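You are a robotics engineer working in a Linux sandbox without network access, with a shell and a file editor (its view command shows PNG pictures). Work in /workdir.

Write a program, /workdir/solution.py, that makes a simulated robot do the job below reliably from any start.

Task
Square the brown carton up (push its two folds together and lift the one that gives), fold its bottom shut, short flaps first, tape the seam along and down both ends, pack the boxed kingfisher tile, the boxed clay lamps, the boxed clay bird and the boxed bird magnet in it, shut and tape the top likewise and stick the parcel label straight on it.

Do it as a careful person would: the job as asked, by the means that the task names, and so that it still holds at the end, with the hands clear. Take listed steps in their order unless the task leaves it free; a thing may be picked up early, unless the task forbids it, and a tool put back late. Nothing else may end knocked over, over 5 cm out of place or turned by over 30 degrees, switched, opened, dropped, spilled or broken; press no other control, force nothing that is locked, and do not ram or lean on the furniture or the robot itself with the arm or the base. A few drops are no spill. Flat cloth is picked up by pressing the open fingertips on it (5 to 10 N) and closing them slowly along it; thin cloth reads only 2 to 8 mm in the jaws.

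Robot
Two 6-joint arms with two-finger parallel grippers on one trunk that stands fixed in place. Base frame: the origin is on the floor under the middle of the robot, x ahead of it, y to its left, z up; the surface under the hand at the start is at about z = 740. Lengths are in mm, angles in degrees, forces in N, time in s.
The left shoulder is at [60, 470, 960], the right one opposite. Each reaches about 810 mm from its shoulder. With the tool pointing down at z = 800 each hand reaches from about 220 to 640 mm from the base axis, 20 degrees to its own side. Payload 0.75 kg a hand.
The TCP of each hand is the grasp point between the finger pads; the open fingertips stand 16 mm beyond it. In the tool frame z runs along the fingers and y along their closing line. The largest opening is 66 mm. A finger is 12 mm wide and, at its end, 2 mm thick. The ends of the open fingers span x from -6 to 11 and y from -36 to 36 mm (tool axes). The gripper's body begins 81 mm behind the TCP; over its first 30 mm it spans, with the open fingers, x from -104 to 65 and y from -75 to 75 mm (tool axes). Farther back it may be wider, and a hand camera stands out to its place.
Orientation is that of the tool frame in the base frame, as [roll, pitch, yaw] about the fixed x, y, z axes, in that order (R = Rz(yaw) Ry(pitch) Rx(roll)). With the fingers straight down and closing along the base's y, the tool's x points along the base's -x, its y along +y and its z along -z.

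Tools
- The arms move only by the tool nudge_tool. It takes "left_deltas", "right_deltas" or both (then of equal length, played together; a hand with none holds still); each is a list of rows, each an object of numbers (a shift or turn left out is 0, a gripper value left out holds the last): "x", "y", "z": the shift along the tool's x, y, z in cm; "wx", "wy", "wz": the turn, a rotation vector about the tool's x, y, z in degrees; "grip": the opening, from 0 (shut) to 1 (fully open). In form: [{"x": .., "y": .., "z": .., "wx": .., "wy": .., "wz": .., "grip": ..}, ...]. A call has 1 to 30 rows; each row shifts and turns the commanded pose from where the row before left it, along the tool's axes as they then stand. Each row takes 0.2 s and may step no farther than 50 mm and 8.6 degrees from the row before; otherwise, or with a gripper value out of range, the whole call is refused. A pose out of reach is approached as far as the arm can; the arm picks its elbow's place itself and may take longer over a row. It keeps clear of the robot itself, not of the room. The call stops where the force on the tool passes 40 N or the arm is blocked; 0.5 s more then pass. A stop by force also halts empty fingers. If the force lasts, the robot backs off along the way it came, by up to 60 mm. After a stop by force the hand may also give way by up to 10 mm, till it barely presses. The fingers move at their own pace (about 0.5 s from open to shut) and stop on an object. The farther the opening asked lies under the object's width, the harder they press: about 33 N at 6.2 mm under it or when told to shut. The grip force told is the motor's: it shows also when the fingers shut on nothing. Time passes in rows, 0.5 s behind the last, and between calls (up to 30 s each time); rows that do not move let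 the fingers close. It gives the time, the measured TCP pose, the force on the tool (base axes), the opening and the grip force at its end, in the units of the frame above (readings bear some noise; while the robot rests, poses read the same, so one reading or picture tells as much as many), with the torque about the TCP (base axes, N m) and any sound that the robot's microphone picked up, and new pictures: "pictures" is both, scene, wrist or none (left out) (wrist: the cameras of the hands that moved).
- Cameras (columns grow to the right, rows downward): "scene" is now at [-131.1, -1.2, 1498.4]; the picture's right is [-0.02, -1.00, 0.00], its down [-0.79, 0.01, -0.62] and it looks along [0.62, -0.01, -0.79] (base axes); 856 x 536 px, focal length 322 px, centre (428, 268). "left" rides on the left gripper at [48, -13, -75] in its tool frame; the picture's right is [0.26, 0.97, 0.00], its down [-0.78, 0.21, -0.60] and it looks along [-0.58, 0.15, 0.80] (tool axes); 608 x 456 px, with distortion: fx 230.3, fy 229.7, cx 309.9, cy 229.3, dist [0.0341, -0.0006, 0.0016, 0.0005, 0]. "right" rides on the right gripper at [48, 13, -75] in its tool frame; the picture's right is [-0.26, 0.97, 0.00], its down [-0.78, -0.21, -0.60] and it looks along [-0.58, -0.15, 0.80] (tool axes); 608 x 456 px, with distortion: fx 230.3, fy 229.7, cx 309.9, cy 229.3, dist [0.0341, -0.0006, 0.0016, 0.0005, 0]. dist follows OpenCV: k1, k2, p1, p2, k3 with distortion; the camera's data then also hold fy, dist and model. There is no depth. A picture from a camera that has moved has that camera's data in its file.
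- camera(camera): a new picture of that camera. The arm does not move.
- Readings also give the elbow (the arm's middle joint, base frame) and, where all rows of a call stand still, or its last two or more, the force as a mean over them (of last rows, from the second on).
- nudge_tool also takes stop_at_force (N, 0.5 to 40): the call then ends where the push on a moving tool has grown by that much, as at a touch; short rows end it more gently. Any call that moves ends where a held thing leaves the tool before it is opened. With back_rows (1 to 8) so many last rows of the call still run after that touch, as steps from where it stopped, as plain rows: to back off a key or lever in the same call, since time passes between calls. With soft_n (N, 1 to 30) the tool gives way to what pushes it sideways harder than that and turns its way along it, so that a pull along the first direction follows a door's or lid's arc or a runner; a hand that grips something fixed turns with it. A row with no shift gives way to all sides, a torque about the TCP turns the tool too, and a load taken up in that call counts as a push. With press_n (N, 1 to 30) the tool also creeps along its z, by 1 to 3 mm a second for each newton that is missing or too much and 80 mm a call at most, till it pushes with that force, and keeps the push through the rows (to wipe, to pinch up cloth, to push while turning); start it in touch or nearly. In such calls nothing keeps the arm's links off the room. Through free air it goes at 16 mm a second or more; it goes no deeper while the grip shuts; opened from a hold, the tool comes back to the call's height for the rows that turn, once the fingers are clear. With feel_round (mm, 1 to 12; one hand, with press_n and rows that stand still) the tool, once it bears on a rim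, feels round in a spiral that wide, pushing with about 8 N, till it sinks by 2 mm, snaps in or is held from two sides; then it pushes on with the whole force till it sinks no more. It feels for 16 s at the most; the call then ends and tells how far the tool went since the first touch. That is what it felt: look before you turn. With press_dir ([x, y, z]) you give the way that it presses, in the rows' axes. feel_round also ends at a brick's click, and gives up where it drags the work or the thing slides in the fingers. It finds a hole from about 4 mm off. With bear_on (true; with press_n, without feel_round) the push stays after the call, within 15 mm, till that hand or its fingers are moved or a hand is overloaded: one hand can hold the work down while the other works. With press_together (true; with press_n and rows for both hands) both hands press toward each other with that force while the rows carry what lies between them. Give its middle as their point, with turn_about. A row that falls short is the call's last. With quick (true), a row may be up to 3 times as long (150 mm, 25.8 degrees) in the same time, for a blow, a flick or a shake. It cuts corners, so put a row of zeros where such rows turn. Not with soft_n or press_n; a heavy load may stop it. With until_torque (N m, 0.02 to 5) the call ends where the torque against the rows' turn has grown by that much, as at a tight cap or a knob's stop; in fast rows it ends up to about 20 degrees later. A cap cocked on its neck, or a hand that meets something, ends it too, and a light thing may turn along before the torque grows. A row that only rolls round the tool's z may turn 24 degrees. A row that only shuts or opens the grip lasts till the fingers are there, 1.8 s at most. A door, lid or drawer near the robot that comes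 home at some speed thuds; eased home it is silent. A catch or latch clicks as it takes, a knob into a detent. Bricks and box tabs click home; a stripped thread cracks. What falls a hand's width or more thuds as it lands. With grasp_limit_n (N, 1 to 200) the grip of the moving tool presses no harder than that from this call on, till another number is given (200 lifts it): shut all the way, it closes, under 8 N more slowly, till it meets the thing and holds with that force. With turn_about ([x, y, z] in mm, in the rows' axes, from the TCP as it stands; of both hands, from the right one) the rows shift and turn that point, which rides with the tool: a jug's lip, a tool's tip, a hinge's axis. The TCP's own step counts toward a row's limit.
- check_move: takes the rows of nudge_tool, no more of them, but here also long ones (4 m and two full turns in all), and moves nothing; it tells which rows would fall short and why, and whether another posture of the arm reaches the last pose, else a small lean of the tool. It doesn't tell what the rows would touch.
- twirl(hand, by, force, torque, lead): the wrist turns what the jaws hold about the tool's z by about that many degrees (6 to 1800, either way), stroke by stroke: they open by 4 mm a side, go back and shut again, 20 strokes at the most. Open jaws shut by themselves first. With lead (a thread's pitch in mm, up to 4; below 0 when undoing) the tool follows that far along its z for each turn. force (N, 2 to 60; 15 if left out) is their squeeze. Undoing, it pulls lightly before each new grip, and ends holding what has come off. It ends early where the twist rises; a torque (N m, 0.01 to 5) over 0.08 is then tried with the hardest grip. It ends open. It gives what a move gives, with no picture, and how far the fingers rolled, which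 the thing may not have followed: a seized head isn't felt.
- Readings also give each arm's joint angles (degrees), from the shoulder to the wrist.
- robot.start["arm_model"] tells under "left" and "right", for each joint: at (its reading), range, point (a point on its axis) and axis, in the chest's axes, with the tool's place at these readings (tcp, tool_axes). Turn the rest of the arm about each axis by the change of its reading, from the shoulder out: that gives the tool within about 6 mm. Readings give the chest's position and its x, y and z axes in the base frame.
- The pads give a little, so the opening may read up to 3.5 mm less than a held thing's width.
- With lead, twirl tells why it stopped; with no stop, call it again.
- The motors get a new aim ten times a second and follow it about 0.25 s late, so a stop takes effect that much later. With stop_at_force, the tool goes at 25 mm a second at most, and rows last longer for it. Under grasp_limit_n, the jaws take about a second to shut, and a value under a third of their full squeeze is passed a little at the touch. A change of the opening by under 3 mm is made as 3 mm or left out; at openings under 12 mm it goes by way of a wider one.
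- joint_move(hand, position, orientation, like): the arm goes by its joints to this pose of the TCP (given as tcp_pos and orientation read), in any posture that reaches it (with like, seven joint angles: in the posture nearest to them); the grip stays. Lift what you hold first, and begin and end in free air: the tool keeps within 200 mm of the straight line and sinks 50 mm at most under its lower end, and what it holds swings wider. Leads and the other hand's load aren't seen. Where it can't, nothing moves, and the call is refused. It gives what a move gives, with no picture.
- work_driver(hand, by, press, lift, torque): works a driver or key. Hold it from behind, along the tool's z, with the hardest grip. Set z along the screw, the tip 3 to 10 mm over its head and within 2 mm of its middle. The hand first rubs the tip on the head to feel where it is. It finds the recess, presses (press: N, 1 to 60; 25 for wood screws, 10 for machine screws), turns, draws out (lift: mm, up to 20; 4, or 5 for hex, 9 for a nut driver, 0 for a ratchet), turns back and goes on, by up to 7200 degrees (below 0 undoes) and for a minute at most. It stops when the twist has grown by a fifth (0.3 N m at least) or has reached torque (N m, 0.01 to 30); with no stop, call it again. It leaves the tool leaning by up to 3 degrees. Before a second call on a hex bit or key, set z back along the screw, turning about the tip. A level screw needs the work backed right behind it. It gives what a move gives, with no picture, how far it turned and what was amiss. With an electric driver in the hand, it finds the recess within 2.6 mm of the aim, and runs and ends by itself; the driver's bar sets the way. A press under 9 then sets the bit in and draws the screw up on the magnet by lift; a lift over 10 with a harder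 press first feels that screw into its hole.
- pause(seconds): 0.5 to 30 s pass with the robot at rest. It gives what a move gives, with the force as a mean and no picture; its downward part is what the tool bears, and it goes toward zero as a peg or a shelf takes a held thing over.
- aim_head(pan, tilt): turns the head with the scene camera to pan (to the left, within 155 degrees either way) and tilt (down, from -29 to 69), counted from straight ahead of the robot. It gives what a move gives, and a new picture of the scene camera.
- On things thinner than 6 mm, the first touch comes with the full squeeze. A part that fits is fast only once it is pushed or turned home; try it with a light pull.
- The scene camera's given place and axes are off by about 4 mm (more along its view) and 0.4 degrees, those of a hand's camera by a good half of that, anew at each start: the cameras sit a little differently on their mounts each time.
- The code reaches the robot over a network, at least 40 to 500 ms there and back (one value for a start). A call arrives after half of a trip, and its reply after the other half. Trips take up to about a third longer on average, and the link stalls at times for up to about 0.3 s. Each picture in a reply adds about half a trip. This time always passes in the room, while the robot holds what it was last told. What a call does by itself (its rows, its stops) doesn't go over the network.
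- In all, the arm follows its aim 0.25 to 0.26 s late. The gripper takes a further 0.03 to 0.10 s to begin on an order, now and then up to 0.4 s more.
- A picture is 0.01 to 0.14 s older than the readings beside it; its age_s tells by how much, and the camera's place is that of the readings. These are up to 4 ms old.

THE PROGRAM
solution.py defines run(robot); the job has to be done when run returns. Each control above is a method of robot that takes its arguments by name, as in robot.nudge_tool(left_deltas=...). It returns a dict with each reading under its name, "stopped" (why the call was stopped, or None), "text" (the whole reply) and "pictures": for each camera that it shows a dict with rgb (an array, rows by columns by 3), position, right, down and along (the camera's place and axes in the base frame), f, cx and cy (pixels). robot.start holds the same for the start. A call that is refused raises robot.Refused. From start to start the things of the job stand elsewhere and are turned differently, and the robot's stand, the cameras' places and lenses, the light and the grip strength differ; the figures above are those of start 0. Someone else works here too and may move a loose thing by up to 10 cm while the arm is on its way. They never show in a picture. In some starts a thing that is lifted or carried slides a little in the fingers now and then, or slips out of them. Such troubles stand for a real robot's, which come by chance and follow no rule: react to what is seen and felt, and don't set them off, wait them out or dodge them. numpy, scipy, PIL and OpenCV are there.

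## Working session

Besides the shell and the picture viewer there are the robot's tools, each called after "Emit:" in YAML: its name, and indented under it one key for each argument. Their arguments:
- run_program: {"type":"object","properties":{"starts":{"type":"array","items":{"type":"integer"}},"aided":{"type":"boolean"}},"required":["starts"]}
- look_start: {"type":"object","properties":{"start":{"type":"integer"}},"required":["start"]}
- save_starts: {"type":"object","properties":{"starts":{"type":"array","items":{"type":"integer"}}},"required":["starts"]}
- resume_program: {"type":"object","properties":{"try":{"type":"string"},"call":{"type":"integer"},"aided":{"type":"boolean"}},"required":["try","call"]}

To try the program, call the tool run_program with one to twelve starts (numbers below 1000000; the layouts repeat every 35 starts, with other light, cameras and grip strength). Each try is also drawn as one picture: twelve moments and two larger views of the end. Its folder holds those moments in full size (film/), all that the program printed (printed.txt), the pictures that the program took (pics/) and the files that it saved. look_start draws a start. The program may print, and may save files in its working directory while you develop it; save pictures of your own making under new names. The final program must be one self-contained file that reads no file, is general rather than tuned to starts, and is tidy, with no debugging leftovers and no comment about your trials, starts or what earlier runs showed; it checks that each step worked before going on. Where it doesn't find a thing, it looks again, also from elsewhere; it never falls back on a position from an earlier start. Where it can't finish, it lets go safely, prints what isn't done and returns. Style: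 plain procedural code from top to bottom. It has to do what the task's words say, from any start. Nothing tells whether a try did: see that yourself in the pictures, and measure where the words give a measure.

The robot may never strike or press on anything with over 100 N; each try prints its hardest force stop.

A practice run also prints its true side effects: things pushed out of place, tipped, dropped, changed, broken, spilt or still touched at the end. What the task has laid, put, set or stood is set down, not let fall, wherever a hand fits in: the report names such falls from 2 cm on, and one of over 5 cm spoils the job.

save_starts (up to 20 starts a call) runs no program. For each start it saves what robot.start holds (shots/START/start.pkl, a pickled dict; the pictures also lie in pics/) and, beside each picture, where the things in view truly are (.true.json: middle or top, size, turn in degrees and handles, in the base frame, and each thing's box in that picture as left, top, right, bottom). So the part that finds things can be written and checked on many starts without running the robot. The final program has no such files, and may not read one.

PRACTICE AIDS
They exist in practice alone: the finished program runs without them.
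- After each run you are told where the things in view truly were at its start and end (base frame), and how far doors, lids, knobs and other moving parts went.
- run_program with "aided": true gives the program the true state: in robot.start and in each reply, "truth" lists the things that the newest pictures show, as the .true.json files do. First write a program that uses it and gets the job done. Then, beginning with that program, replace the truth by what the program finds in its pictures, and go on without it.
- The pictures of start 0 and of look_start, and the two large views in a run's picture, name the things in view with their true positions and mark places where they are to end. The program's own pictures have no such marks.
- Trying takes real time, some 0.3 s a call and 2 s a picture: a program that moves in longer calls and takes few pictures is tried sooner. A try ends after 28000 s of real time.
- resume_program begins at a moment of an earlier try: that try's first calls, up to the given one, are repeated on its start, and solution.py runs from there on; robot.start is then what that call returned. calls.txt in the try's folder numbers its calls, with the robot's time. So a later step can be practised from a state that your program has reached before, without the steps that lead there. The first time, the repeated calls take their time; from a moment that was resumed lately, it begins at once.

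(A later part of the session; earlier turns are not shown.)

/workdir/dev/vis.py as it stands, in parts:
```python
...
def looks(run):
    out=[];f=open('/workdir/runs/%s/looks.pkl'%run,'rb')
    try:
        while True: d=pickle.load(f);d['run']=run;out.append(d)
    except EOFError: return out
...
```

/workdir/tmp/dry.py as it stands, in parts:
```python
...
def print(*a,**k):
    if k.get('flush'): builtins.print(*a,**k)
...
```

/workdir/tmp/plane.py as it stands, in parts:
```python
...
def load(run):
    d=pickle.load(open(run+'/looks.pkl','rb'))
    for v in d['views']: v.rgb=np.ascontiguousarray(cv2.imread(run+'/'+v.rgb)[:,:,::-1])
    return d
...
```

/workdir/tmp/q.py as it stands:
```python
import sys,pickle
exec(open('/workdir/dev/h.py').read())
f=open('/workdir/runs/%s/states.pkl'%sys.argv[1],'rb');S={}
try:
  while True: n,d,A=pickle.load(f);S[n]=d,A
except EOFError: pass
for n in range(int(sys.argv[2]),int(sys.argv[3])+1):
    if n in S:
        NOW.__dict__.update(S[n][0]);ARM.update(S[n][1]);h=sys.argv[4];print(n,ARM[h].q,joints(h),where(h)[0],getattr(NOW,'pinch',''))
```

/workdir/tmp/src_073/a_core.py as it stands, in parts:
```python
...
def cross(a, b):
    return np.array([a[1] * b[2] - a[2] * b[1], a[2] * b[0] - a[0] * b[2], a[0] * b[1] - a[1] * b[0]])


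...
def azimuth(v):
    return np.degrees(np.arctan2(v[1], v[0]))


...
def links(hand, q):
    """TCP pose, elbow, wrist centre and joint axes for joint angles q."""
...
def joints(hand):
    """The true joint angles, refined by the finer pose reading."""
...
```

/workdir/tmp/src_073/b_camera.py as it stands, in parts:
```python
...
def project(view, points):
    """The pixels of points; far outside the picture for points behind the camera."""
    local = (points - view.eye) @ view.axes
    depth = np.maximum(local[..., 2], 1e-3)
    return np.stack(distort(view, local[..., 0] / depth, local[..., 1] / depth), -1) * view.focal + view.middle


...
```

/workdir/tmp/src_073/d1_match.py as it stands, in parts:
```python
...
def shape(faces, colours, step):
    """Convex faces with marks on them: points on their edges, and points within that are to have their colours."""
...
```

View /workdir/tmp/a.png

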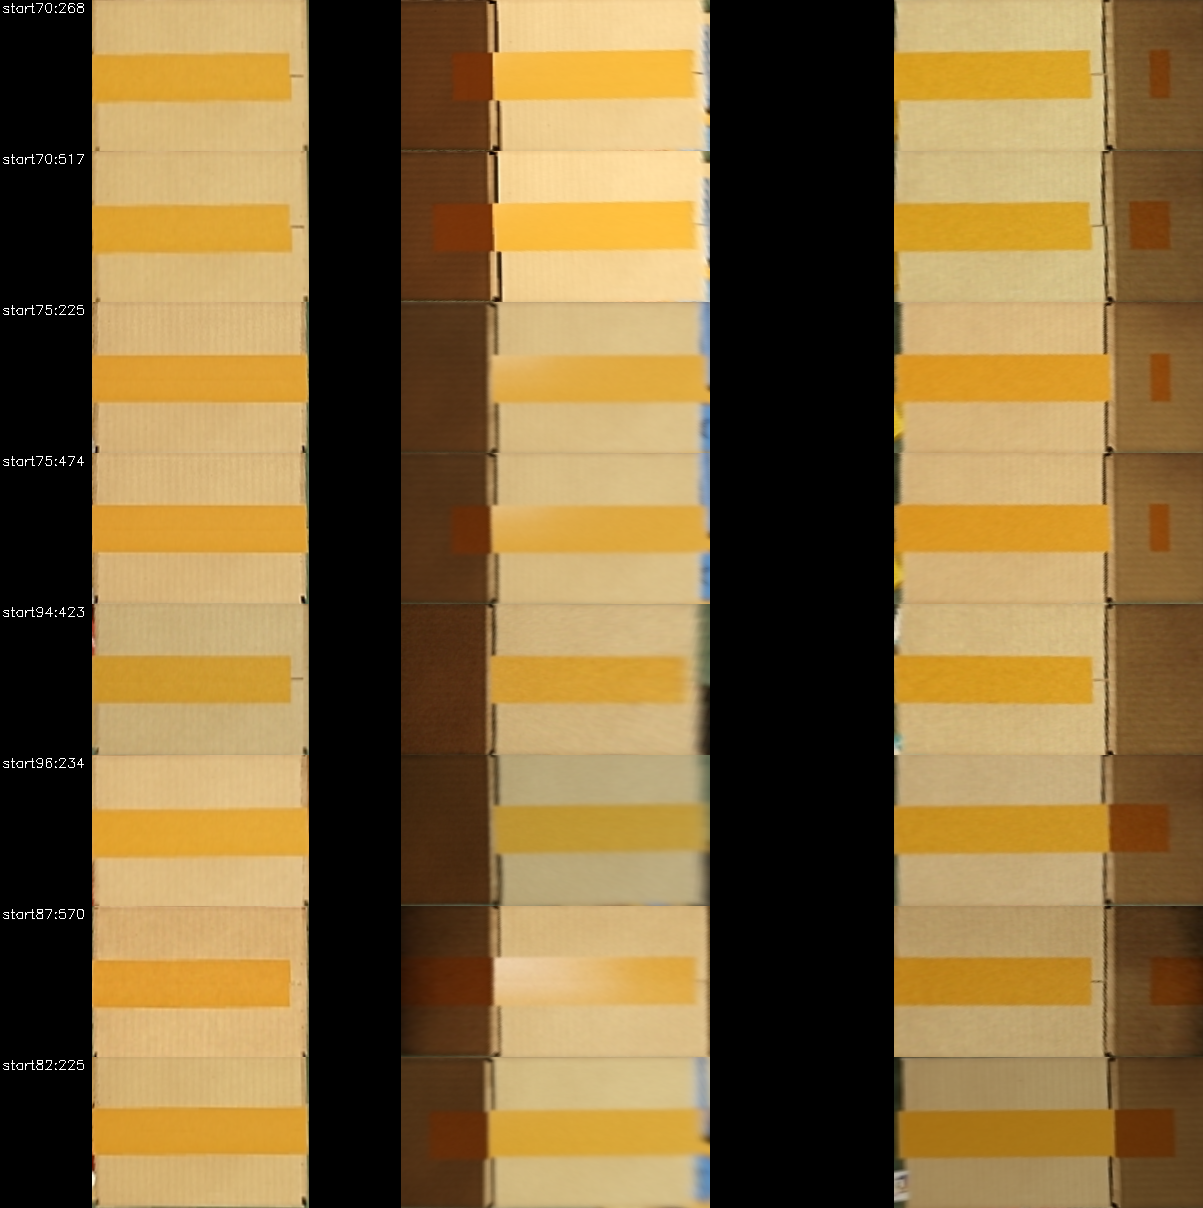

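```bash
cd /workdir; for s in 70:190:250 75:150:210 94:340:410 96:160:220 82:150:210; do IFS=: read a b c <<< $s; echo == $a; python3 tmp/tp.py 074_start$a $b $c; done
```

```text
== 70
199 aim [-133 -45] is [-133  0 -47] F [-0 1 -2] g22 T [-127  2 -45] l-39
200 aim [-133 -45] is [-131  -2 -46] F [-0 0 -7] g22 T [-125  0 -43] l-40
201 aim [-133 -45] is [-134  0 -44] F [ 0 0 -7] g22 T [-128  1 -43] l-39
203 aim [-121 -45] is [-121  -0 -51] F [-10  5 -6] g22 T [-122  5 -58] l-35
204 aim [-121 -45] is [-104  3 -52] F [-11  5 -6] g24 T [-119  18 -75] l-28
205 aim [-120 -24] is [-102  4 -27] F [-5 1 -8] g25 T [-120  23 -53] l-27
206 aim [-120  -2] is [-102  3  -5] F [-5 0 -8] g25 T [-120  21 -33] l-27
207 aim [-122  0] is [-121  -0  -1] F [-0 -0 -7] g23 T [-124  15 -16] l-34
211 aim [-88 24] is [-87 -1 19] F [-4 6 -5] g22 T [-80 14 13] l-19
212 aim [-88 12] is [-84 -0 14] F [-1 1 6] g22 T [-70  9 12] l-21
213 aim [-10 12] is [-9 -1 9] F [-2 5 1] g23 T [11 3 12] l-22
214 aim [-10 12] is [-9 -1 9] F [-2 5 1] g23 T [13 1 13] l-22
215 aim [-10 12] is [-8 -1 9] F [-1 4 0] g23 T [12 2 12] l-22
220 aim [100 12] is [99 -4 2] F [ 0 2 -4] g23 T [119  7  4] l-20
221 aim [100 18] is [101 -0 14] F [ 0 1 -8] g22 T [109 20  8] l-17
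222 aim [129  0] is [130 -0 -5] F [-4 -5 -3] g22 T [129 20 -15] l61
223 aim [121  0] is [113  2 -7] F [ 7 5 -6] g23 T [121 11 -26] l57
224 aim [121  0] is [102  2 -8] F [ 7 5 -6] g24 T [120 15 -37] l52
225 aim [121 -22] is [101  1 -29] F [ 5 0 -2] g24 T [121 12 -60] l50
226 aim [120 -44] is [ 99  1 -51] F [ 4 1 -2] g24 T [121 12 -81] l45
227 aim [121 -48] is [120 -1 -55] F [ 3 4 -7] g24 T [144 12 -84] l43
228 aim [129 -48] is [134 -1 -50] F [ 4 5 -4] g24 T [171 13 -61] l8
229 aim [ 0 70] is [ 1 -0 67] F [ 1 -5 -5] g22 T [13 18 58] l-4
230 aim [ 0 70] is [ 1 -0 67] F [ 0 -5 -5] g22 T [10 16 58] l-3
231 aim [ 0 70] is [ 0 0 68] F [ 1 -4 -4] g22 T [10 16 59] l-3
== 75
156 aim [-133 -45] is [-133  0 -46] F [ 1 -1 -3] g22 T [-132  1 -45] l-38
157 aim [-133 -45] is [-132  -0 -46] F [-3 4 -7] g22 T [-131  1 -45] l-39
158 aim [-133 -45] is [-131  -2 -48] F [-1 2 -8] g22 T [-131  -1 -47] l-38
159 aim [-133 -45] is [-134  2 -43] F [ 1 -1 -7] g22 T [-133  4 -41] l-39
160 aim [-121 -45] is [-116  2 -45] F [-9 5 -7] g22 T [-121  6 -52] l-35
161 aim [-121 -45] is [-101  5 -46] F [-9 5 -7] g24 T [-121  16 -67] l-28
162 aim [-121 -24] is [-98  5 -22] F [-4 1 -8] g25 T [-121  16 -47] l-27
163 aim [-121  -2] is [-98  5 -0] F [-4 0 -8] g25 T [-120  17 -24] l-28
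164 aim [-123  0] is [-124  0  3] F [ 0 -0 -7] g23 T [-129  11  -8] l-35
168 aim [-88 24] is [-88  1 20] F [-3 6 -5] g22 T [-87  9 16] l-18
169 aim [-88 12] is [-87  1 13] F [-1 1 5] g22 T [-80  6 13] l-19
170 aim [-10 12] is [-10 -1  7] F [-2 5 -0] g23 T [ 5 1 13] l-21
171 aim [-10 12] is [-9 -2 7] F [-2 4 -1] g23 T [ 6 -1 13] l-22
173 aim [-10 12] is [-9 -2 7] F [-1 3 -1] g23 T [ 6 1 12] l-21
177 aim [100 12] is [99 -4 2] F [-0 3 -4] g23 T [112  2  6] l-19
178 aim [100 18] is [102 -1 16] F [ 0 -0 -7] g22 T [106 11 13] l-16
179 aim [129  0] is [131 -0 -3] F [-3 -4 -3] g22 T [127 13 -6] l62
180 aim [121  0] is [110  0 -5] F [ 8 5 -6] g24 T [121 11 -26] l55
181 aim [121  0] is [100  2 -4] F [ 7 5 -5] g25 T [121 12 -35] l50
182 aim [121 -22] is [ 98  1 -28] F [ 4 1 -2] g25 T [122 10 -58] l48
183 aim [121 -44] is [ 96  1 -47] F [ 4 1 -1] g25 T [120 10 -75] l44
184 aim [122 -48] is [119 -0 -52] F [ 3 5 -7] g25 T [145 11 -79] l41
185 aim [129 -48] is [132 -1 -50] F [ 3 6 -5] g25 T [166 11 -58] l8
186 aim [-0 70] is [ 1 -0 69] F [ 1 -5 -4] g22 T [ 8 12 63] l-3
187 aim [-0 70] is [ 1 -0 70] F [ 1 -5 -5] g22 T [ 6 11 62] l-2
188 aim [-0 70] is [ 1 0 70] F [ 1 -4 -4] g22 T [ 6 11 63] l-2
== 94
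354 aim [-133 -45] is [-133  2 -44] F [-0 1 -2] g22 T [-131  3 -43] l-38
355 aim [-133 -45] is [-132  -3 -48] F [-4 5 -6] g22 T [-129  -2 -46] l-39
356 aim [-133 -45] is [-133  -1 -46] F [-1 -0 -7] g22 T [-130  -1 -44] l-39
357 aim [-133 -45] is [-133  0 -45] F [ 0 -1 -7] g22 T [-129  1 -42] l-39
358 aim [-121 -45] is [-115  1 -48] F [-8 5 -6] g23 T [-120  2 -55] l-35
359 aim [-121 -45] is [-98  3 -48] F [-8 5 -6] g25 T [-120  10 -72] l-27
360 aim [-121 -24] is [-95  3 -23] F [-3 0 -8] g25 T [-120  10 -51] l-27
361 aim [-121  -2] is [-95  5 -0] F [-3 0 -8] g25 T [-120  12 -28] l-27
362 aim [-122  0] is [-124  -0  -2] F [-0 -0 -7] g22 T [-123  8 -10] l-36
366 aim [-88 24] is [-87 -1 19] F [-4 6 -5] g22 T [-81 10 15] l-18
367 aim [-88 12] is [-86  1 11] F [-2 2 3] g22 T [-72  6 12] l-20
368 aim [-10 12] is [-10 -2  5] F [-2 5 0] g23 T [12 2 12] l-22
369 aim [-10 12] is [-10 -2  5] F [-2 5 0] g23 T [12 0 13] l-23
370 aim [-10 12] is [-9 -2 5] F [-2 5 -0] g23 T [11 1 12] l-22
375 aim [100 12] is [100 -5  0] F [-0 3 -4] g23 T [119  7  3] l-20
376 aim [100 18] is [103 -1 14] F [ 1 1 -7] g22 T [109 18 10] l-16
377 aim [129  0] is [130 -1 -4] F [-4 -5 -3] g22 T [128 19 -11] l62
378 aim [121  0] is [109  1 -7] F [ 7 6 -6] g24 T [121 13 -32] l55
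379 aim [121  0] is [98 3 -5] F [ 7 5 -6] g25 T [120 14 -43] l51
380 aim [120 -22] is [ 97  1 -27] F [ 3 1 -2] g25 T [123 12 -65] l48
381 aim [121 -44] is [ 95  2 -45] F [ 5 2 -3] g25 T [122 16 -80] l44
382 aim [122 -48] is [122 -0 -56] F [ 4 5 -7] g25 T [148 13 -88] l42
383 aim [129 -48] is [134 -1 -49] F [ 5 6 -4] g24 T [169 12 -61] l9
384 aim [ 0 70] is [ 2 1 66] F [-0 -5 -4] g22 T [ 7 20 56] l-2
385 aim [ 0 70] is [ 1 2 66] F [ 0 -5 -4] g22 T [ 4 20 56] l-1
386 aim [ 0 70] is [ 1 2 67] F [ 0 -3 -4] g22 T [ 6 21 58] l-2
== 96
165 aim [-133 -45] is [-132  -1 -49] F [ 0 0 -2] g22 T [-128  1 -48] l-40
166 aim [-133 -45] is [-133  2 -46] F [-1 1 -7] g22 T [-130  3 -47] l-40
167 aim [-133 -45] is [-132  -2 -45] F [-2 4 -7] g22 T [-130  -1 -47] l-39
168 aim [-133 -45] is [-134  0 -44] F [ 1 -2 -3] g22 T [-131  1 -44] l-40
169 aim [-120 -45] is [-121  -3 -49] F [-10  6 -7] g22 T [-120  -1 -52] l-38
170 aim [-120 -45] is [-108  -1 -49] F [-9 3 -6] g23 T [-121  5 -68] l-31
171 aim [-120 -24] is [-105  2 -25] F [-7 0 -8] g24 T [-122  10 -47] l-29
172 aim [-120  -2] is [-104  1  -3] F [-6 0 -8] g24 T [-121  10 -25] l-29
173 aim [-123  -0] is [-121  -1  -0] F [-0 0 -7] g23 T [-126  8 -14] l-35
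177 aim [-88 24] is [-88 -0 20] F [-3 7 -5] g22 T [-85 14 13] l-18
178 aim [-88 12] is [-87  1 15] F [-2 2 6] g22 T [-78 15 13] l-21
179 aim [-10 12] is [-9 -1 14] F [-2 5 3] g22 T [ 0 12 12] l-20
180 aim [-10 12] is [-8 -0 14] F [-1 5 3] g22 T [ 0 13 12] l-20
181 aim [-10 12] is [-8 -1 14] F [-1 4 2] g22 T [-0 11 12] l-20
182 aim [-10 12] is [-8 -1 14] F [-1 3 2] g22 T [ 2 13 13] l-20
186 aim [100 12] is [107 -4  4] F [ 1 -4 -1] g22 T [115  9  3] l-20
187 aim [100 18] is [102  1 16] F [ 0 0 -7] g22 T [108 21 12] l-18
188 aim [129  0] is [130 -1 -3] F [-4 -5 -3] g22 T [124 20 -12] l61
189 aim [120  0] is [115  2 -7] F [ 9 6 -6] g23 T [122 16 -29] l54
190 aim [120  0] is [105  4 -7] F [ 7 2 -6] g24 T [121 12 -40] l50
191 aim [120 -22] is [103  2 -30] F [ 6 1 -1] g24 T [122 11 -61] l48
192 aim [121 -44] is [101  4 -50] F [11 6 -5] g24 T [120 11 -80] l45
193 aim [121 -48] is [119 -1 -54] F [ 4 6 -7] g24 T [140  9 -82] l42
194 aim [129 -48] is [134 -1 -48] F [ 5 6 -4] g24 T [167  8 -57] l7
195 aim [-0 70] is [ 3 -1 64] F [ 0 4 -6] g22 T [15 21 57] l-5
196 aim [-0 70] is [ 3 -1 65] F [ 0 3 -6] g22 T [10 20 56] l-5 C [ 4 -0] -0
197 aim [-0 70] is [ 3 -1 66] F [ 0 3 -6] g22 T [10 20 57] l-5 C [ 4 -0] -0
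== 82
157 aim [-132 -45] is [-132  -1 -45] F [ 1 -1 -2] g22 T [-132  2 -40] l-39
158 aim [-132 -45] is [-133  0 -46] F [ 3 -5 -3] g22 T [-133  4 -42] l-39
159 aim [-132 -45] is [-133  1 -45] F [ 1 -1 -6] g22 T [-133  6 -40] l-39
160 aim [-121 -45] is [-118  2 -47] F [-9 5 -7] g22 T [-120  6 -45] l-37
161 aim [-121 -45] is [-106  3 -48] F [-11  5 -6] g23 T [-121  14 -60] l-31
162 aim [-121 -24] is [-103  2 -27] F [-5 -1 -9] g23 T [-120  13 -41] l-30
163 aim [-121  -2] is [-103  3  -5] F [-5 -0 -8] g23 T [-120  15 -20] l-30
164 aim [-123  -0] is [-123  -2  -2] F [ 1 -1 -7] g22 T [-128  9  -7] l-36
168 aim [-88 24] is [-87  1 21] F [-4 6 -6] g22 T [-90 11 21] l-17
169 aim [-88 12] is [-87 -0 10] F [-1 2 4] g22 T [-84  6 13] l-17
170 aim [-10 12] is [-11 -1  9] F [-3 5 -0] g22 T [-6 5 12] l-17
171 aim [-10 12] is [-10 -1  9] F [-2 5 -0] g22 T [-6 5 12] l-17
172 aim [-10 12] is [-10 -1  9] F [-2 4 -1] g22 T [-6 4 12] l-17
177 aim [100 12] is [102 -2  7] F [ 0 2 -2] g22 T [107  3 11] l-17
178 aim [100 18] is [103 -0 14] F [ 0 -0 -8] g22 T [107  8 18] l-17
179 aim [128  0] is [131  1 -4] F [-3 -5 -2] g22 T [135  8 -4] l61
180 aim [120 -0] is [115  2 -7] F [ 8 6 -6] g22 T [121  8 -10] l60 C [ 1 -2] -0
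181 aim [120  0] is [104  3 -6] F [ 9 6 -6] g23 T [121 11 -21] l55 C [ 1 -2] -0
182 aim [121 -22] is [103  3 -29] F [ 6 1 -1] g23 T [120 11 -43] l53
183 aim [120 -44] is [101  1 -50] F [ 5 1 -2] g23 T [121  9 -65] l48
184 aim [122 -48] is [120 -1 -55] F [ 3 6 -6] g23 T [140  8 -68] l46
185 aim [129 -48] is [130 -1 -54] F [ 2 6 -6] g23 T [151  8 -54] l13
186 aim [-0 70] is [ 1 -0 65] F [ 1 -5 -5] g22 T [ 7 7 67] l-2
187 aim [-0 70] is [ 1 0 66] F [ 1 -4 -4] g22 T [ 5 6 67] l-3 C [3 0] -0
188 aim [-0 70] is [ 1 1 66] F [ 1 -4 -4] g22 T [ 6 5 69] l-3 C [3 0] -0
189 aim [-169  10] is [-167 -140  6] F [-3 5 -6] g22 T [-157 -167  10] l-5 C [3 0] -0
190 aim [-169  10] is [-167 -141  5] F [-3 6 -5] g22 T [-177 -138  -1] l1 C [3 0] -0
191 aim [-169  54] is [-168 -136  50] F [-0 0 -7] g22 T [-178 -129  42] l-2 C [3 0] -0
```

```bash
cd /workdir; diff tmp/src_072/e_steps.py src/e_steps.py | grep -n -i -A3 -B3 "roll(" | head -90
```

```text
288->         poses = [gun_at(top - e * along + Z * up, turn(m * -lean) @ np.column_stack([-Z, e, -m]), GUN_ROLLER) for along, up, lean in places]
289->         go(aim("left"), poses, push={"left": e * push[0] * 0.4 - Z * 16, "right": -e * push[0] + Z * push[1]}, **options)
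290-494,495c560,562
291:<     roll((-wall - 50, 60, -15), (-wall - 50, 20, -15), (-wall - 12, -45, -30), speed=100)
292-<     settle("right", own=ARM["right"].push_at)
293----
294->     watch_carton()
295:>     roll((-wall - 50, 60, -15), (-wall - 50, 20, -15), (-wall - 12, -45, -38), speed=100)
296->     settle("right", own=roller)
297-497c564
298:<         roll((-wall, -45, -30), push=(push, 0), speed=30, rest=3)
299----
300:>         roll((-wall, -45, -38), push=(push, 0), speed=30, rest=3)
301-499,502c566,573
302:<         roll((-wall, up, -30), push=(10, 2), speed=25)
303:<     roll((-wall - 2, 0, -30), speed=25)
304:<     roll((-wall, 16, -30), (-100, 20, -20), speed=40)
305:<     roll((-100, 12, -15), push=(0, -7), speed=40)
306----
307:>         roll((-wall, up, -38), push=(11, 2), speed=25)
308:>     roll((-wall - 2, 0, -38), speed=25)
309->     watch_carton()
310->     for along in (-88, -68, -50):
311:>         roll((-wall, 22, -30), (along, 24, -17), speed=40)
312:>         roll((along, 12, -15), push=(0, -7), speed=40)
313->         if np.linalg.norm(miss("right", roller)) < 11:
314->             break
315-503a575,576
--
323->     go(left=at(top + m * 55, aside, own), push={"left": -Z * 16}, speed=40)
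324->     watch_carton()
325-511,516c586,592
326:<     roll((103, 12, -15), push=(0, -7), speed=40)
327:<     roll((103, 18, -15), speed=40)
328:<     roll((wall, 16, 20), (wall + 8, -3, 55), speed=60)
329:<     roll((wall, -3, 55), push=(-9, 0), speed=30, rest=3)
330-<     for up in (-25, -48):
331:<         roll((wall, up, 55), push=(-9, -2), speed=25)
332----
333:>     roll((100, 12, -15), push=(0, -7), speed=40)
334:>     roll((100, 18, -15), speed=40)
335:>     roll((wall, 16, 20), (wall + 8, 0, 64), speed=60)
336->     for push in (7, 12):
337:>         roll((wall, 0, 64), push=(-push, 0), speed=30, rest=3)
338->     for up, lean in ((-22, 62), (-44, 57)):
339:>         roll((wall, up, lean), push=(-12, -2), speed=25)
340-518a595
341->     NOW.box.taped = True
342-524,531c601,613
```

```bash
cd /workdir; cat > tmp/gs.py <<'E'
import sys,pickle,glob
exec(open('/workdir/dev/h.py').read())
for run in sorted(glob.glob('runs/07[34]_start*')):
    try: f=open(run+'/states.pkl','rb')
    except: continue
    out=[];held=None
    try:
      while True:
        n,d,A=pickle.load(f)
        if A['right'].load>3 and abs(azimuth(d['held'].axes[[0,2],0]))<8:
            out.append((d['read']['right_finger_force'],d['read']['right_grip_width']));held=held or d['held']
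    except EOFError: pass
    if out:
        o=np.array(out);print(run[5:],'F',np.median(o[:,0]),'max',o[:,0].max(),'g',np.median(o[:,1]),o[:,1].max(),'y0',d['origin'])
E
python3 tmp/gs.py; grep "held gun" runs/074_start{70,75,94,96,82,87,91}/log.txt | cut -c10-110 | head -30
```

```text
073_start39 F 32.5 max 33.8 g 21.9 28.2 y0 [409.1  12.6]
073_start45 F 32.7 max 33.8 g 21.9 27.7 y0 [418.1 206.5]
073_start47 F 30.8 max 31.8 g 21.8 28.6 y0 [479.9  74.8]
073_start48 F 31.4 max 33.4 g 22.0 24.1 y0 [492.9  56.8]
073_start61 F 32.5 max 33.7 g 21.7 27.3 y0 [466.5 175.2]
073_start65 F 32.6 max 33.5 g 21.8 27.8 y0 [464.4 205.9]
074_start70 F 24.8 max 25.6 g 22.45 24.7 y0 [462.5  70.6]
074_start72 F 30.4 max 31.5 g 21.8 24.1 y0 [425.9 202.8]
074_start75 F 21.5 max 22.8 g 22.5 25.2 y0 [478.8  16.9]
074_start80 F 30.7 max 31.4 g 22.0 24.0 y0 [417.9 205.6]
074_start87 F 32.6 max 33.6 g 22.0 24.1 y0 [421.5  56.2]
074_start91 F 29.8 max 30.7 g 21.9 23.6 y0 [475.   46.9]
074_start94 F 20.7 max 21.8 g 22.15 25.9 y0 [401.5 104.1]
074_start96 F 28.8 max 29.6 g 22.3 24.6 y0 [466.4 175.6]
start70/log.txt:195 held gun w 0.61 pitch -1.4 true -1.6 grip [-33.7 -17.4  -5.5] g 21.8
start70/log.txt:243 held gun w 0.70 pitch 46.4 true 47.0 grip [-50.1 -17.1 -15.4] g 21.8
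start70/log.txt:319 held gun w 0.59 pitch -2.9 true -2.8 grip [-35.1 -16.8  -5. ] g 21.8
start70/log.txt:367 held gun w 0.67 pitch 46.7 true 46.9 grip [-53.  -19.  -14.1] g 21.8
start70/log.txt:446 held gun w 0.58 pitch -1.5 true -1.5 grip [-35.5 -16.3  -5.9] g 21.8
start70/log.txt:492 held gun w 0.69 pitch 46.5 true 46.9 grip [-53.  -18.  -14.8] g 21.8
start70/log.txt:572 held gun w 0.59 pitch -1.7 true -1.8 grip [-34.9 -17.1  -5.4] g 21.8
start70/log.txt:620 held gun w 0.67 pitch 46.4 true 46.7 grip [-52.1 -19.  -14.8] g 21.8
start75/log.txt:152 held gun w 0.63 pitch 0.4 true 0.7 grip [-34.1 -17.3  -2.3] g 21.8
start75/log.txt:200 held gun w 0.67 pitch 48.1 true 48.8 grip [-53.8 -19.1  -9.8] g 21.8
start75/log.txt:277 held gun w 0.63 pitch -3.7 true -3.9 grip [-35.7 -16.6  -2.3] g 21.8
start75/log.txt:325 held gun w 0.68 pitch 48.3 true 48.7 grip [-56.2 -19.  -11. ] g 21.8
start75/log.txt:402 held gun w 0.62 pitch -3.9 true -4.6 grip [-35.5 -16.6  -1.3] g 21.8
start75/log.txt:449 held gun w 0.67 pitch 49.0 true 49.2 grip [-56.7 -19.6  -9. ] g 21.8
start75/log.txt:526 held gun w 0.63 pitch -4.0 true -4.7 grip [-35.2 -16.9  -1.6] g 21.8
start75/log.txt:572 held gun w 0.68 pitch 48.5 true 48.6 grip [-56.  -18.8 -10.3] g 21.8
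start94/log.txt:350 held gun w 0.64 pitch 5.1 true 5.7 grip [-36.3 -17.6  -5.5] g 22.0
start94/log.txt:398 held gun w 0.66 pitch 46.4 true 47.5 grip [-53.3 -17.7  -7.7] g 22.0
start94/log.txt:475 held gun w 0.63 pitch 0.6 true 1.1 grip [-37.4 -17.8  -4.4] g 22.0
start94/log.txt:523 held gun w 0.67 pitch 46.8 true 47.7 grip [-53.  -17.7  -9.1] g 22.0
start94/log.txt:600 held gun w 0.64 pitch 9.7 true 10.4 grip [-35.1 -17.4  -5.4] g 22.0
start94/log.txt:607 held gun w 0.62 pitch 6.5 true 6.5 grip [-34.8 -17.4  -5.2] g 22.0
start94/log.txt:614 held gun w 0.61 pitch 2.1 true 3.2 grip [-34.5 -17.4  -4.7] g 22.0
start94/log.txt:662 held gun w 0.68 pitch 47.4 true 47.1 grip [-51.4 -18.2 -10.5] g 22.0
start94/log.txt:739 held gun w 0.64 pitch -1.7 true -1.7 grip [-38.2 -17.9  -4.1] g 22.0
start94/log.txt:787 held gun w 0.68 pitch 46.9 true 47.3 grip [-60.7 -17.4  -9.8] g 22.0
start96/log.txt:161 held gun w 0.66 pitch 5.6 true 6.0 grip [-30.  -18.7  -5.1] g 21.8
start96/log.txt:209 held gun w 0.68 pitch 47.6 true 48.2 grip [-47.4 -18.2 -12.3] g 21.8
start96/log.txt:286 held gun w 0.66 pitch 5.6 true 5.6 grip [-30.1 -18.8  -5.1] g 21.8
start96/log.txt:334 held gun w 0.68 pitch 47.4 true 48.5 grip [-47.3 -18.2 -12.1] g 21.8
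```

```bash
cd /workdir; for s in 72:200:226 80:190:212; do IFS=: read a b c <<< $s; echo == $a; python3 tmp/tp.py 074_start$a $b $c | tail -9; python3 tmp/q.py 074_start$a $((c-5)) $c right; done; cat dev/pic.py; ls runs/074_start72/pics | tail -8
```

```text
== 72
218 aim [129  0] is [129 -2 -3] F [-6 -6 -3] g22 T [128  6 -7] l61
219 aim [121  0] is [115  2 -8] F [11 8 -6] g22 T [120  7 -19] l58
220 aim [121  0] is [103  6 -6] F [11 8 -6] g24 T [122 12 -31] l52
221 aim [121 -22] is [101  4 -28] F [ 7 2 -2] g24 T [120 10 -52] l50
222 aim [120 -44] is [ 99  3 -55] F [11 7 -6] g24 T [121 11 -77] l45
223 aim [122 -48] is [117 -1 -55] F [ 5 7 -7] g24 T [142  6 -78] l43
224 aim [ 119 -101] is [ 119 -10 -101] F [-2 -3 -3] g24 T [ 146  0 -120] l37
225 aim [ 119 -101] is [ 119 -10 -101] F [-2 -2 -3] g24 T [ 147  0 -121] l37
226 aim [ 117 -122] is [ 117 -32 -122] F [-4 -5 -3] g24 T [ 142 -18 -143] l40
221 [  90.    47.8   64.    61.9  -42.2 -116.7] [  88.2   47.9   64.3   62.3  -42.7 -115.5] [ 202.2  225.9 1006.5] 
222 [  89.1   47.5   66.8   58.7  -43.  -107.8] [  87.2   48.    67.2   59.1  -43.5 -106.7] [211.7 218.9 991. ] 
223 [  88.9   47.1   67.6   58.   -43.  -105.1] [  88.6   47.8   67.5   58.4  -43.4 -105.2] [193.6 222.3 992.3] 
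224 [ 87.4  47.7  72.   56.4 -42.  -94.6] [ 87.4  47.7  72.   56.4 -42.  -94.6] [203.  212.3 960.4] 
225 [ 87.4  47.7  72.   56.4 -42.  -94.6] [ 87.3  47.7  72.   56.5 -41.9 -94.5] [203.1 212.3 960.1] 
226 [ 88.4  47.6  75.5  57.7 -42.2 -95.5] [ 88.4  47.6  75.5  57.7 -42.2 -95.5] [192.5 202.7 934. ] 
== 80
204 aim [129 -0] is [130 -1 -3] F [-5 -7 -3] g22 T [128 11 -7] l62
205 aim [121  0] is [115  2 -17] F [12 8 -7] g22 T [121 10 -30] l58
206 aim [121  0] is [104  5 -15] F [13 10 -7] g24 T [120  9 -38] l54
207 aim [121 -22] is [101  3 -31] F [ 7 2 -2] g24 T [121  9 -56] l50
208 aim [120 -44] is [ 99  3 -57] F [11 8 -6] g24 T [121  9 -80] l45
209 aim [122 -48] is [118 -3 -63] F [ 6 9 -8] g24 T [140  4 -86] l45
210 aim [ 117 -104] is [ 117 -11 -104] F [-4 -4 -3] g24 T [ 143  -3 -125] l39
211 aim [ 117 -104] is [ 118 -11 -104] F [-2 -3 -3] g24 T [ 143  -3 -125] l39
212 aim [ 115 -121] is [ 115 -32 -121] F [-4 -5 -3] g24 T [ 138 -22 -142] l42
207 [  90.5   49.1   60.3   69.8  -43.  -123.7] [  88.6   49.4   60.7   70.   -43.4 -122.3] [ 205.3  227.5 1001.4] 
208 [  89.6   48.4   63.5   66.7  -43.  -114.9] [  87.7   49.3   63.5   67.3  -43.6 -113.9] [215.5 221.  986.6] 
209 [  89.3   47.9   64.4   66.2  -42.8 -112.3] [  89.1   48.9   64.8   66.5  -42.8 -112. ] [195.2 223.9 982.1] 
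210 [  87.8   48.9   68.7   65.3  -41.1 -103.2] [  87.8   48.9   68.7   65.3  -41.1 -103.2] [206.2 214.7 952.7] 
211 [  87.8   48.9   68.7   65.3  -41.1 -103.2] [  87.8   48.9   68.6   65.4  -41.1 -103.3] [206.  214.9 952.7] 
212 [  88.9   48.9   71.3   67.6  -41.9 -105.5] [  88.9   48.9   71.3   67.6  -41.9 -105.5] [196.  206.2 930.4] 
# usage: pic.py run n:cam[:crop] ...   -> tmp/a.png (dumped views nearest to call n)
import sys,glob,cv2,numpy as np
run=sys.argv[1];ims=[]
for a in sys.argv[2:]:
    if ':' not in a: run=a;continue
    n,cam,*c=a.split(':');F=glob.glob('/workdir/runs/%s/v*_%s.png'%(run,{'s':'scene','l':'left','r':'right'}[cam]))
    f=min(F,key=lambda f:abs(int(f.split('/v')[-1].split('_')[0])-int(n)));im=cv2.imread(f)
    if cam=='s':
        x0,y0,w=map(int,c[0].split(',')) if c else (210,100,440);im=im[y0:y0+w*3//4,x0:x0+w]
    im=cv2.resize(im,(440,330),interpolation=cv2.INTER_AREA if im.shape[1]>440 else cv2.INTER_CUBIC);cv2.putText(im,f.split('/')[-1][1:4],(4,18),0,.6,(255,0,255),2);ims.append(im)
k=min(3,len(ims));ims+=[0*ims[0]]*(-len(ims)%k)
cv2.imwrite('/workdir/tmp/a.png',np.vstack([np.hstack(ims[i:i+k]) for i in range(0,len(ims),k)]))
242_scene.json
242_scene.png
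243_left.json
243_left.png
244_right.json
244_right.png
260_scene.json
260_scene.png
```

```bash
cd /workdir; sed -n '222,232p' runs/074_start72/calls.txt | cut -c1-260; grep -v "^$" runs/074_start72/printed.txt | cut -c1-220 | head -20; ls runs/074_start72/film; python3 - <<'E'
import cv2,glob
F=sorted(glob.glob('/workdir/runs/074_start72/film/*'))
a=cv2.imread(F[-1]);b=cv2.imread('/workdir/runs/074_start72/pics/260_scene.png');print(a.shape)
import numpy as np
h=420;r=lambda i:cv2.resize(i,(i.shape[1]*h//i.shape[0],h))
cv2.imwrite('/workdir/tmp/a.png',np.hstack([r(a),r(b)]))
E
```

```text
222 501.0 s nudge_tool
223 502.6 s nudge_tool
224 505.1 s nudge_tool
225 508.0 s nudge_tool
226 510.0 s nudge_tool
227 512.0 s nudge_tool
228 513.2 s joint_move
229 515.1 s nudge_tool
230 515.5 s camera
survey:28 stand:109 foldB:134 224 STOPPED stopped in row 8 (right hand): the arm was blocked; the commanded pose is now the measured one
224 MISHAP a move was stopped: stopped in row 8 (right hand): the arm was blocked; the commanded pose is now the measured one [('lay_tape', 594), ('roll', 558)]
226 STOPPED stopped in row 5 (right hand): the arm was blocked; the commanded pose is now the measured one
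227 STOPPED stopped in row 5 (right hand): the arm was blocked; the commanded pose is now the measured one
229 STOPPED stopped in row 5 (right hand): the arm was blocked; the commanded pose is now the measured one
FAILED in tapeB call 229 Failed('a move was stopped: stopped in row 5 (right hand): the arm was blocked; the commanded pose is now the measured one') [('recover', 51), ('return_gun', 514), ('swing', 381), ('glide', 363)]
230 LOOK s bB=90.3 bW=90.2 fB=90.3 fT=1.3 lB=90 lW=89.8 C [473 -11 866] yaw -31 tilt 90
00_0s.png
01_31s.png
02_74s.png
03_102s.png
04_135s.png
05_189s.png
06_247s.png
07_317s.png
08_388s.png
09_437s.png
10_479s.png
11_516s.png
(400, 640, 3)
```

View /workdir/tmp/a.png

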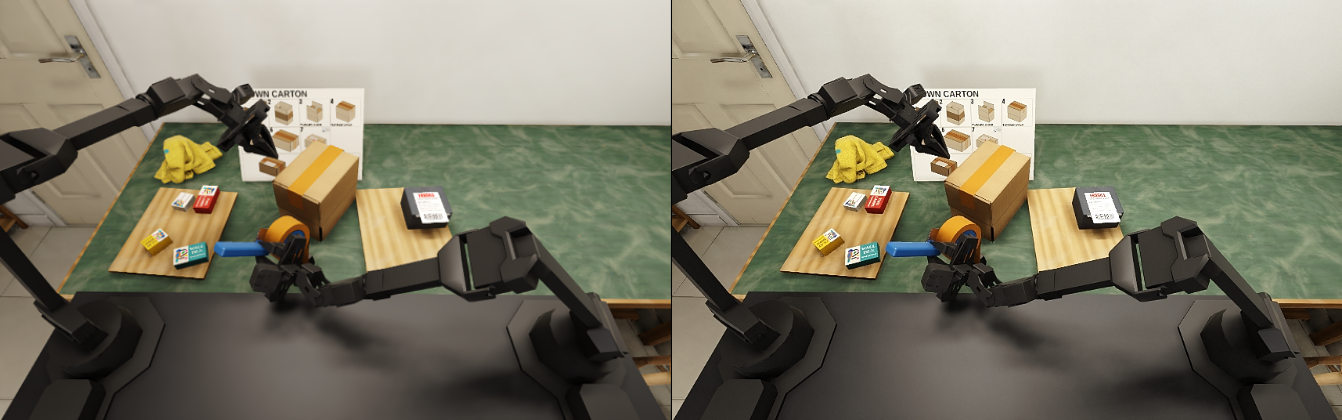

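```bash
cd /workdir; cat > tmp/tq.py <<'E'
import sys,pickle,glob
exec(open('/workdir/dev/h.py').read())
def load2(hand,q,arm):
    p, rotation, elbow, wrist, axes = links(hand, q)
    t=lambda pt,f:np.cross(pt-SHOULDER[hand],f)@axes[1]/1000
    return t((SHOULDER[hand] + elbow) / 2, -7.85 * Z)+t((elbow + wrist) / 2, -7.85 * Z)+t(wrist + 90 * rotation[:, 2], -8.8 * Z)+t(p + rotation @ arm.load_at, -arm.load * Z)
for run in sorted(glob.glob('runs/07[34]_start*')):
    try: f=open(run+'/states.pkl','rb')
    except: continue
    S={}
    try:
      while True:
        n,d,A=pickle.load(f);S[n]=d,A
    except EOFError: pass
    out=[];prev=None
    for n in sorted(S):
        NOW.__dict__.update(S[n][0]);ARM.update(S[n][1]);a=ARM['right'];q=joints('right')
        if prev is not None and a.load>3 and (q[1]<prev[1]-1 or a.q[1]<q[1]-2): out.append((round(load2('right',prev,a),1),n,round(q[1]-prev[1]),round(q[1]-a.q[1],1)))
        prev=q
    print(run[5:],[tuple(map(float,o)) for o in sorted(out)[-3:]])
    if run[-2:] in('72','80'):
        n={'72':223,'80':209}[run[-2:]];NOW.__dict__.update(S[n][0]);ARM.update(S[n][1]);print('   stuck at',load2('right',joints('right'),ARM['right']),NOW.box.middle,NOW.box.az)
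E
python3 tmp/tq.py
```

```text
073_start39 [(10.7, 774.0, -3.0, 0.1), (10.7, 856.0, -3.0, 0.2), (10.7, 857.0, -3.0, 0.3)]
073_start45 [(10.9, 378.0, -14.0, 0.5), (12.0, 376.0, -1.0, -1.5), (12.0, 377.0, -14.0, -3.5)]
073_start47 [(10.6, 191.0, -11.0, 0.5), (10.7, 189.0, -2.0, 0.1), (10.8, 188.0, -3.0, 0.3)]
073_start48 [(10.7, 510.0, -3.0, -0.2), (10.7, 512.0, -10.0, 0.2), (10.8, 509.0, -3.0, -0.2)]
073_start61 [(10.9, 173.0, -2.0, 0.3), (11.2, 188.0, -1.0, -0.6), (11.2, 189.0, -13.0, -1.3)]
073_start65 [(11.5, 184.0, -12.0, -1.2), (11.9, 350.0, -14.0, -3.0), (12.0, 181.0, -14.0, -1.4)]
074_start70 [(10.7, 454.0, -2.0, -0.1), (10.8, 452.0, -1.0, -0.1), (10.9, 327.0, -1.0, 0.0)]
074_start72 [(10.6, 207.0, -10.0, 0.2), (10.7, 201.0, -2.0, 0.1), (10.7, 202.0, -2.0, 0.2)]
   stuck at 12.025522767840888 [385.5  71.4 740. ] -38.31331229285674
074_start75 [(10.6, 411.0, -2.0, 0.2), (10.6, 412.0, -2.0, 0.2), (10.8, 160.0, -1.0, 0.1)]
074_start80 [(10.9, 188.0, -2.0, 0.1), (10.9, 193.0, -10.0, 0.4), (11.0, 187.0, -2.0, 0.0)]
   stuck at 12.108398770450432 [388.5  75.9 740. ] -37.13653331078312
074_start82 [(10.6, 549.0, -12.0, 0.5), (10.7, 543.0, -3.0, -0.0), (10.7, 544.0, -3.0, 0.3)]
074_start87 [(10.9, 636.0, -3.0, -0.1), (10.9, 770.0, -3.0, 0.0), (11.0, 502.0, -1.0, -0.3)]
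074_start89 []
074_start91 [(10.8, 502.0, -3.0, -0.1), (10.8, 503.0, -3.0, 0.1), (10.9, 500.0, -1.0, -0.1)]
074_start94 [(10.8, 750.0, -2.0, -0.1), (11.0, 622.0, -1.0, -0.0), (11.0, 747.0, -1.0, -0.1)]
074_start96 [(11.6, 585.0, -1.0, 0.0), (11.7, 314.0, -1.0, 0.1), (11.8, 581.0, -1.0, 0.0)]
```

```bash
cd /workdir; python3 - <<'E'
import cv2,glob,numpy as np
exec(open('/workdir/dev/vis.py').read())
best=[]
for run in ['074_start72','074_start94','074_start87','074_start80']:
  for d in looks(run):
    if not d['prior'].get('origin') is not None: continue
    o=d['prior']['origin'];P=np.array([o[0]+235,o[1]-75,860])
    for v in d['views']:
        px=project(v,P);dist=np.linalg.norm(v.eye-P)
        if v.name!='scene' and np.all(np.abs(px-v.middle)<v.middle*0.55): best.append((dist,run,v.rgb,px))
best.sort(key=lambda b:b[0]);print([(int(b[0]),b[1],b[2]) for b in best[:8]])
ims=[cv2.imread('runs/%s/%s'%(b[1],b[2])) for b in best[:40:10]]
cv2.imwrite('tmp/a.png',np.vstack([np.hstack(ims[:2]),np.hstack(ims[2:4])]))
E
```

```text
[(231, '074_start87', 'v470_2_right.png'), (231, '074_start87', 'v465_2_right.png'), (231, '074_start87', 'v734_2_right.png'), (232, '074_start87', 'v868_2_right.png'), (232, '074_start87', 'v863_2_right.png'), (232, '074_start87', 'v602_2_right.png'), (232, '074_start87', 'v821_2_right.png'), (232, '074_start87', 'v729_2_right.png')]
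```

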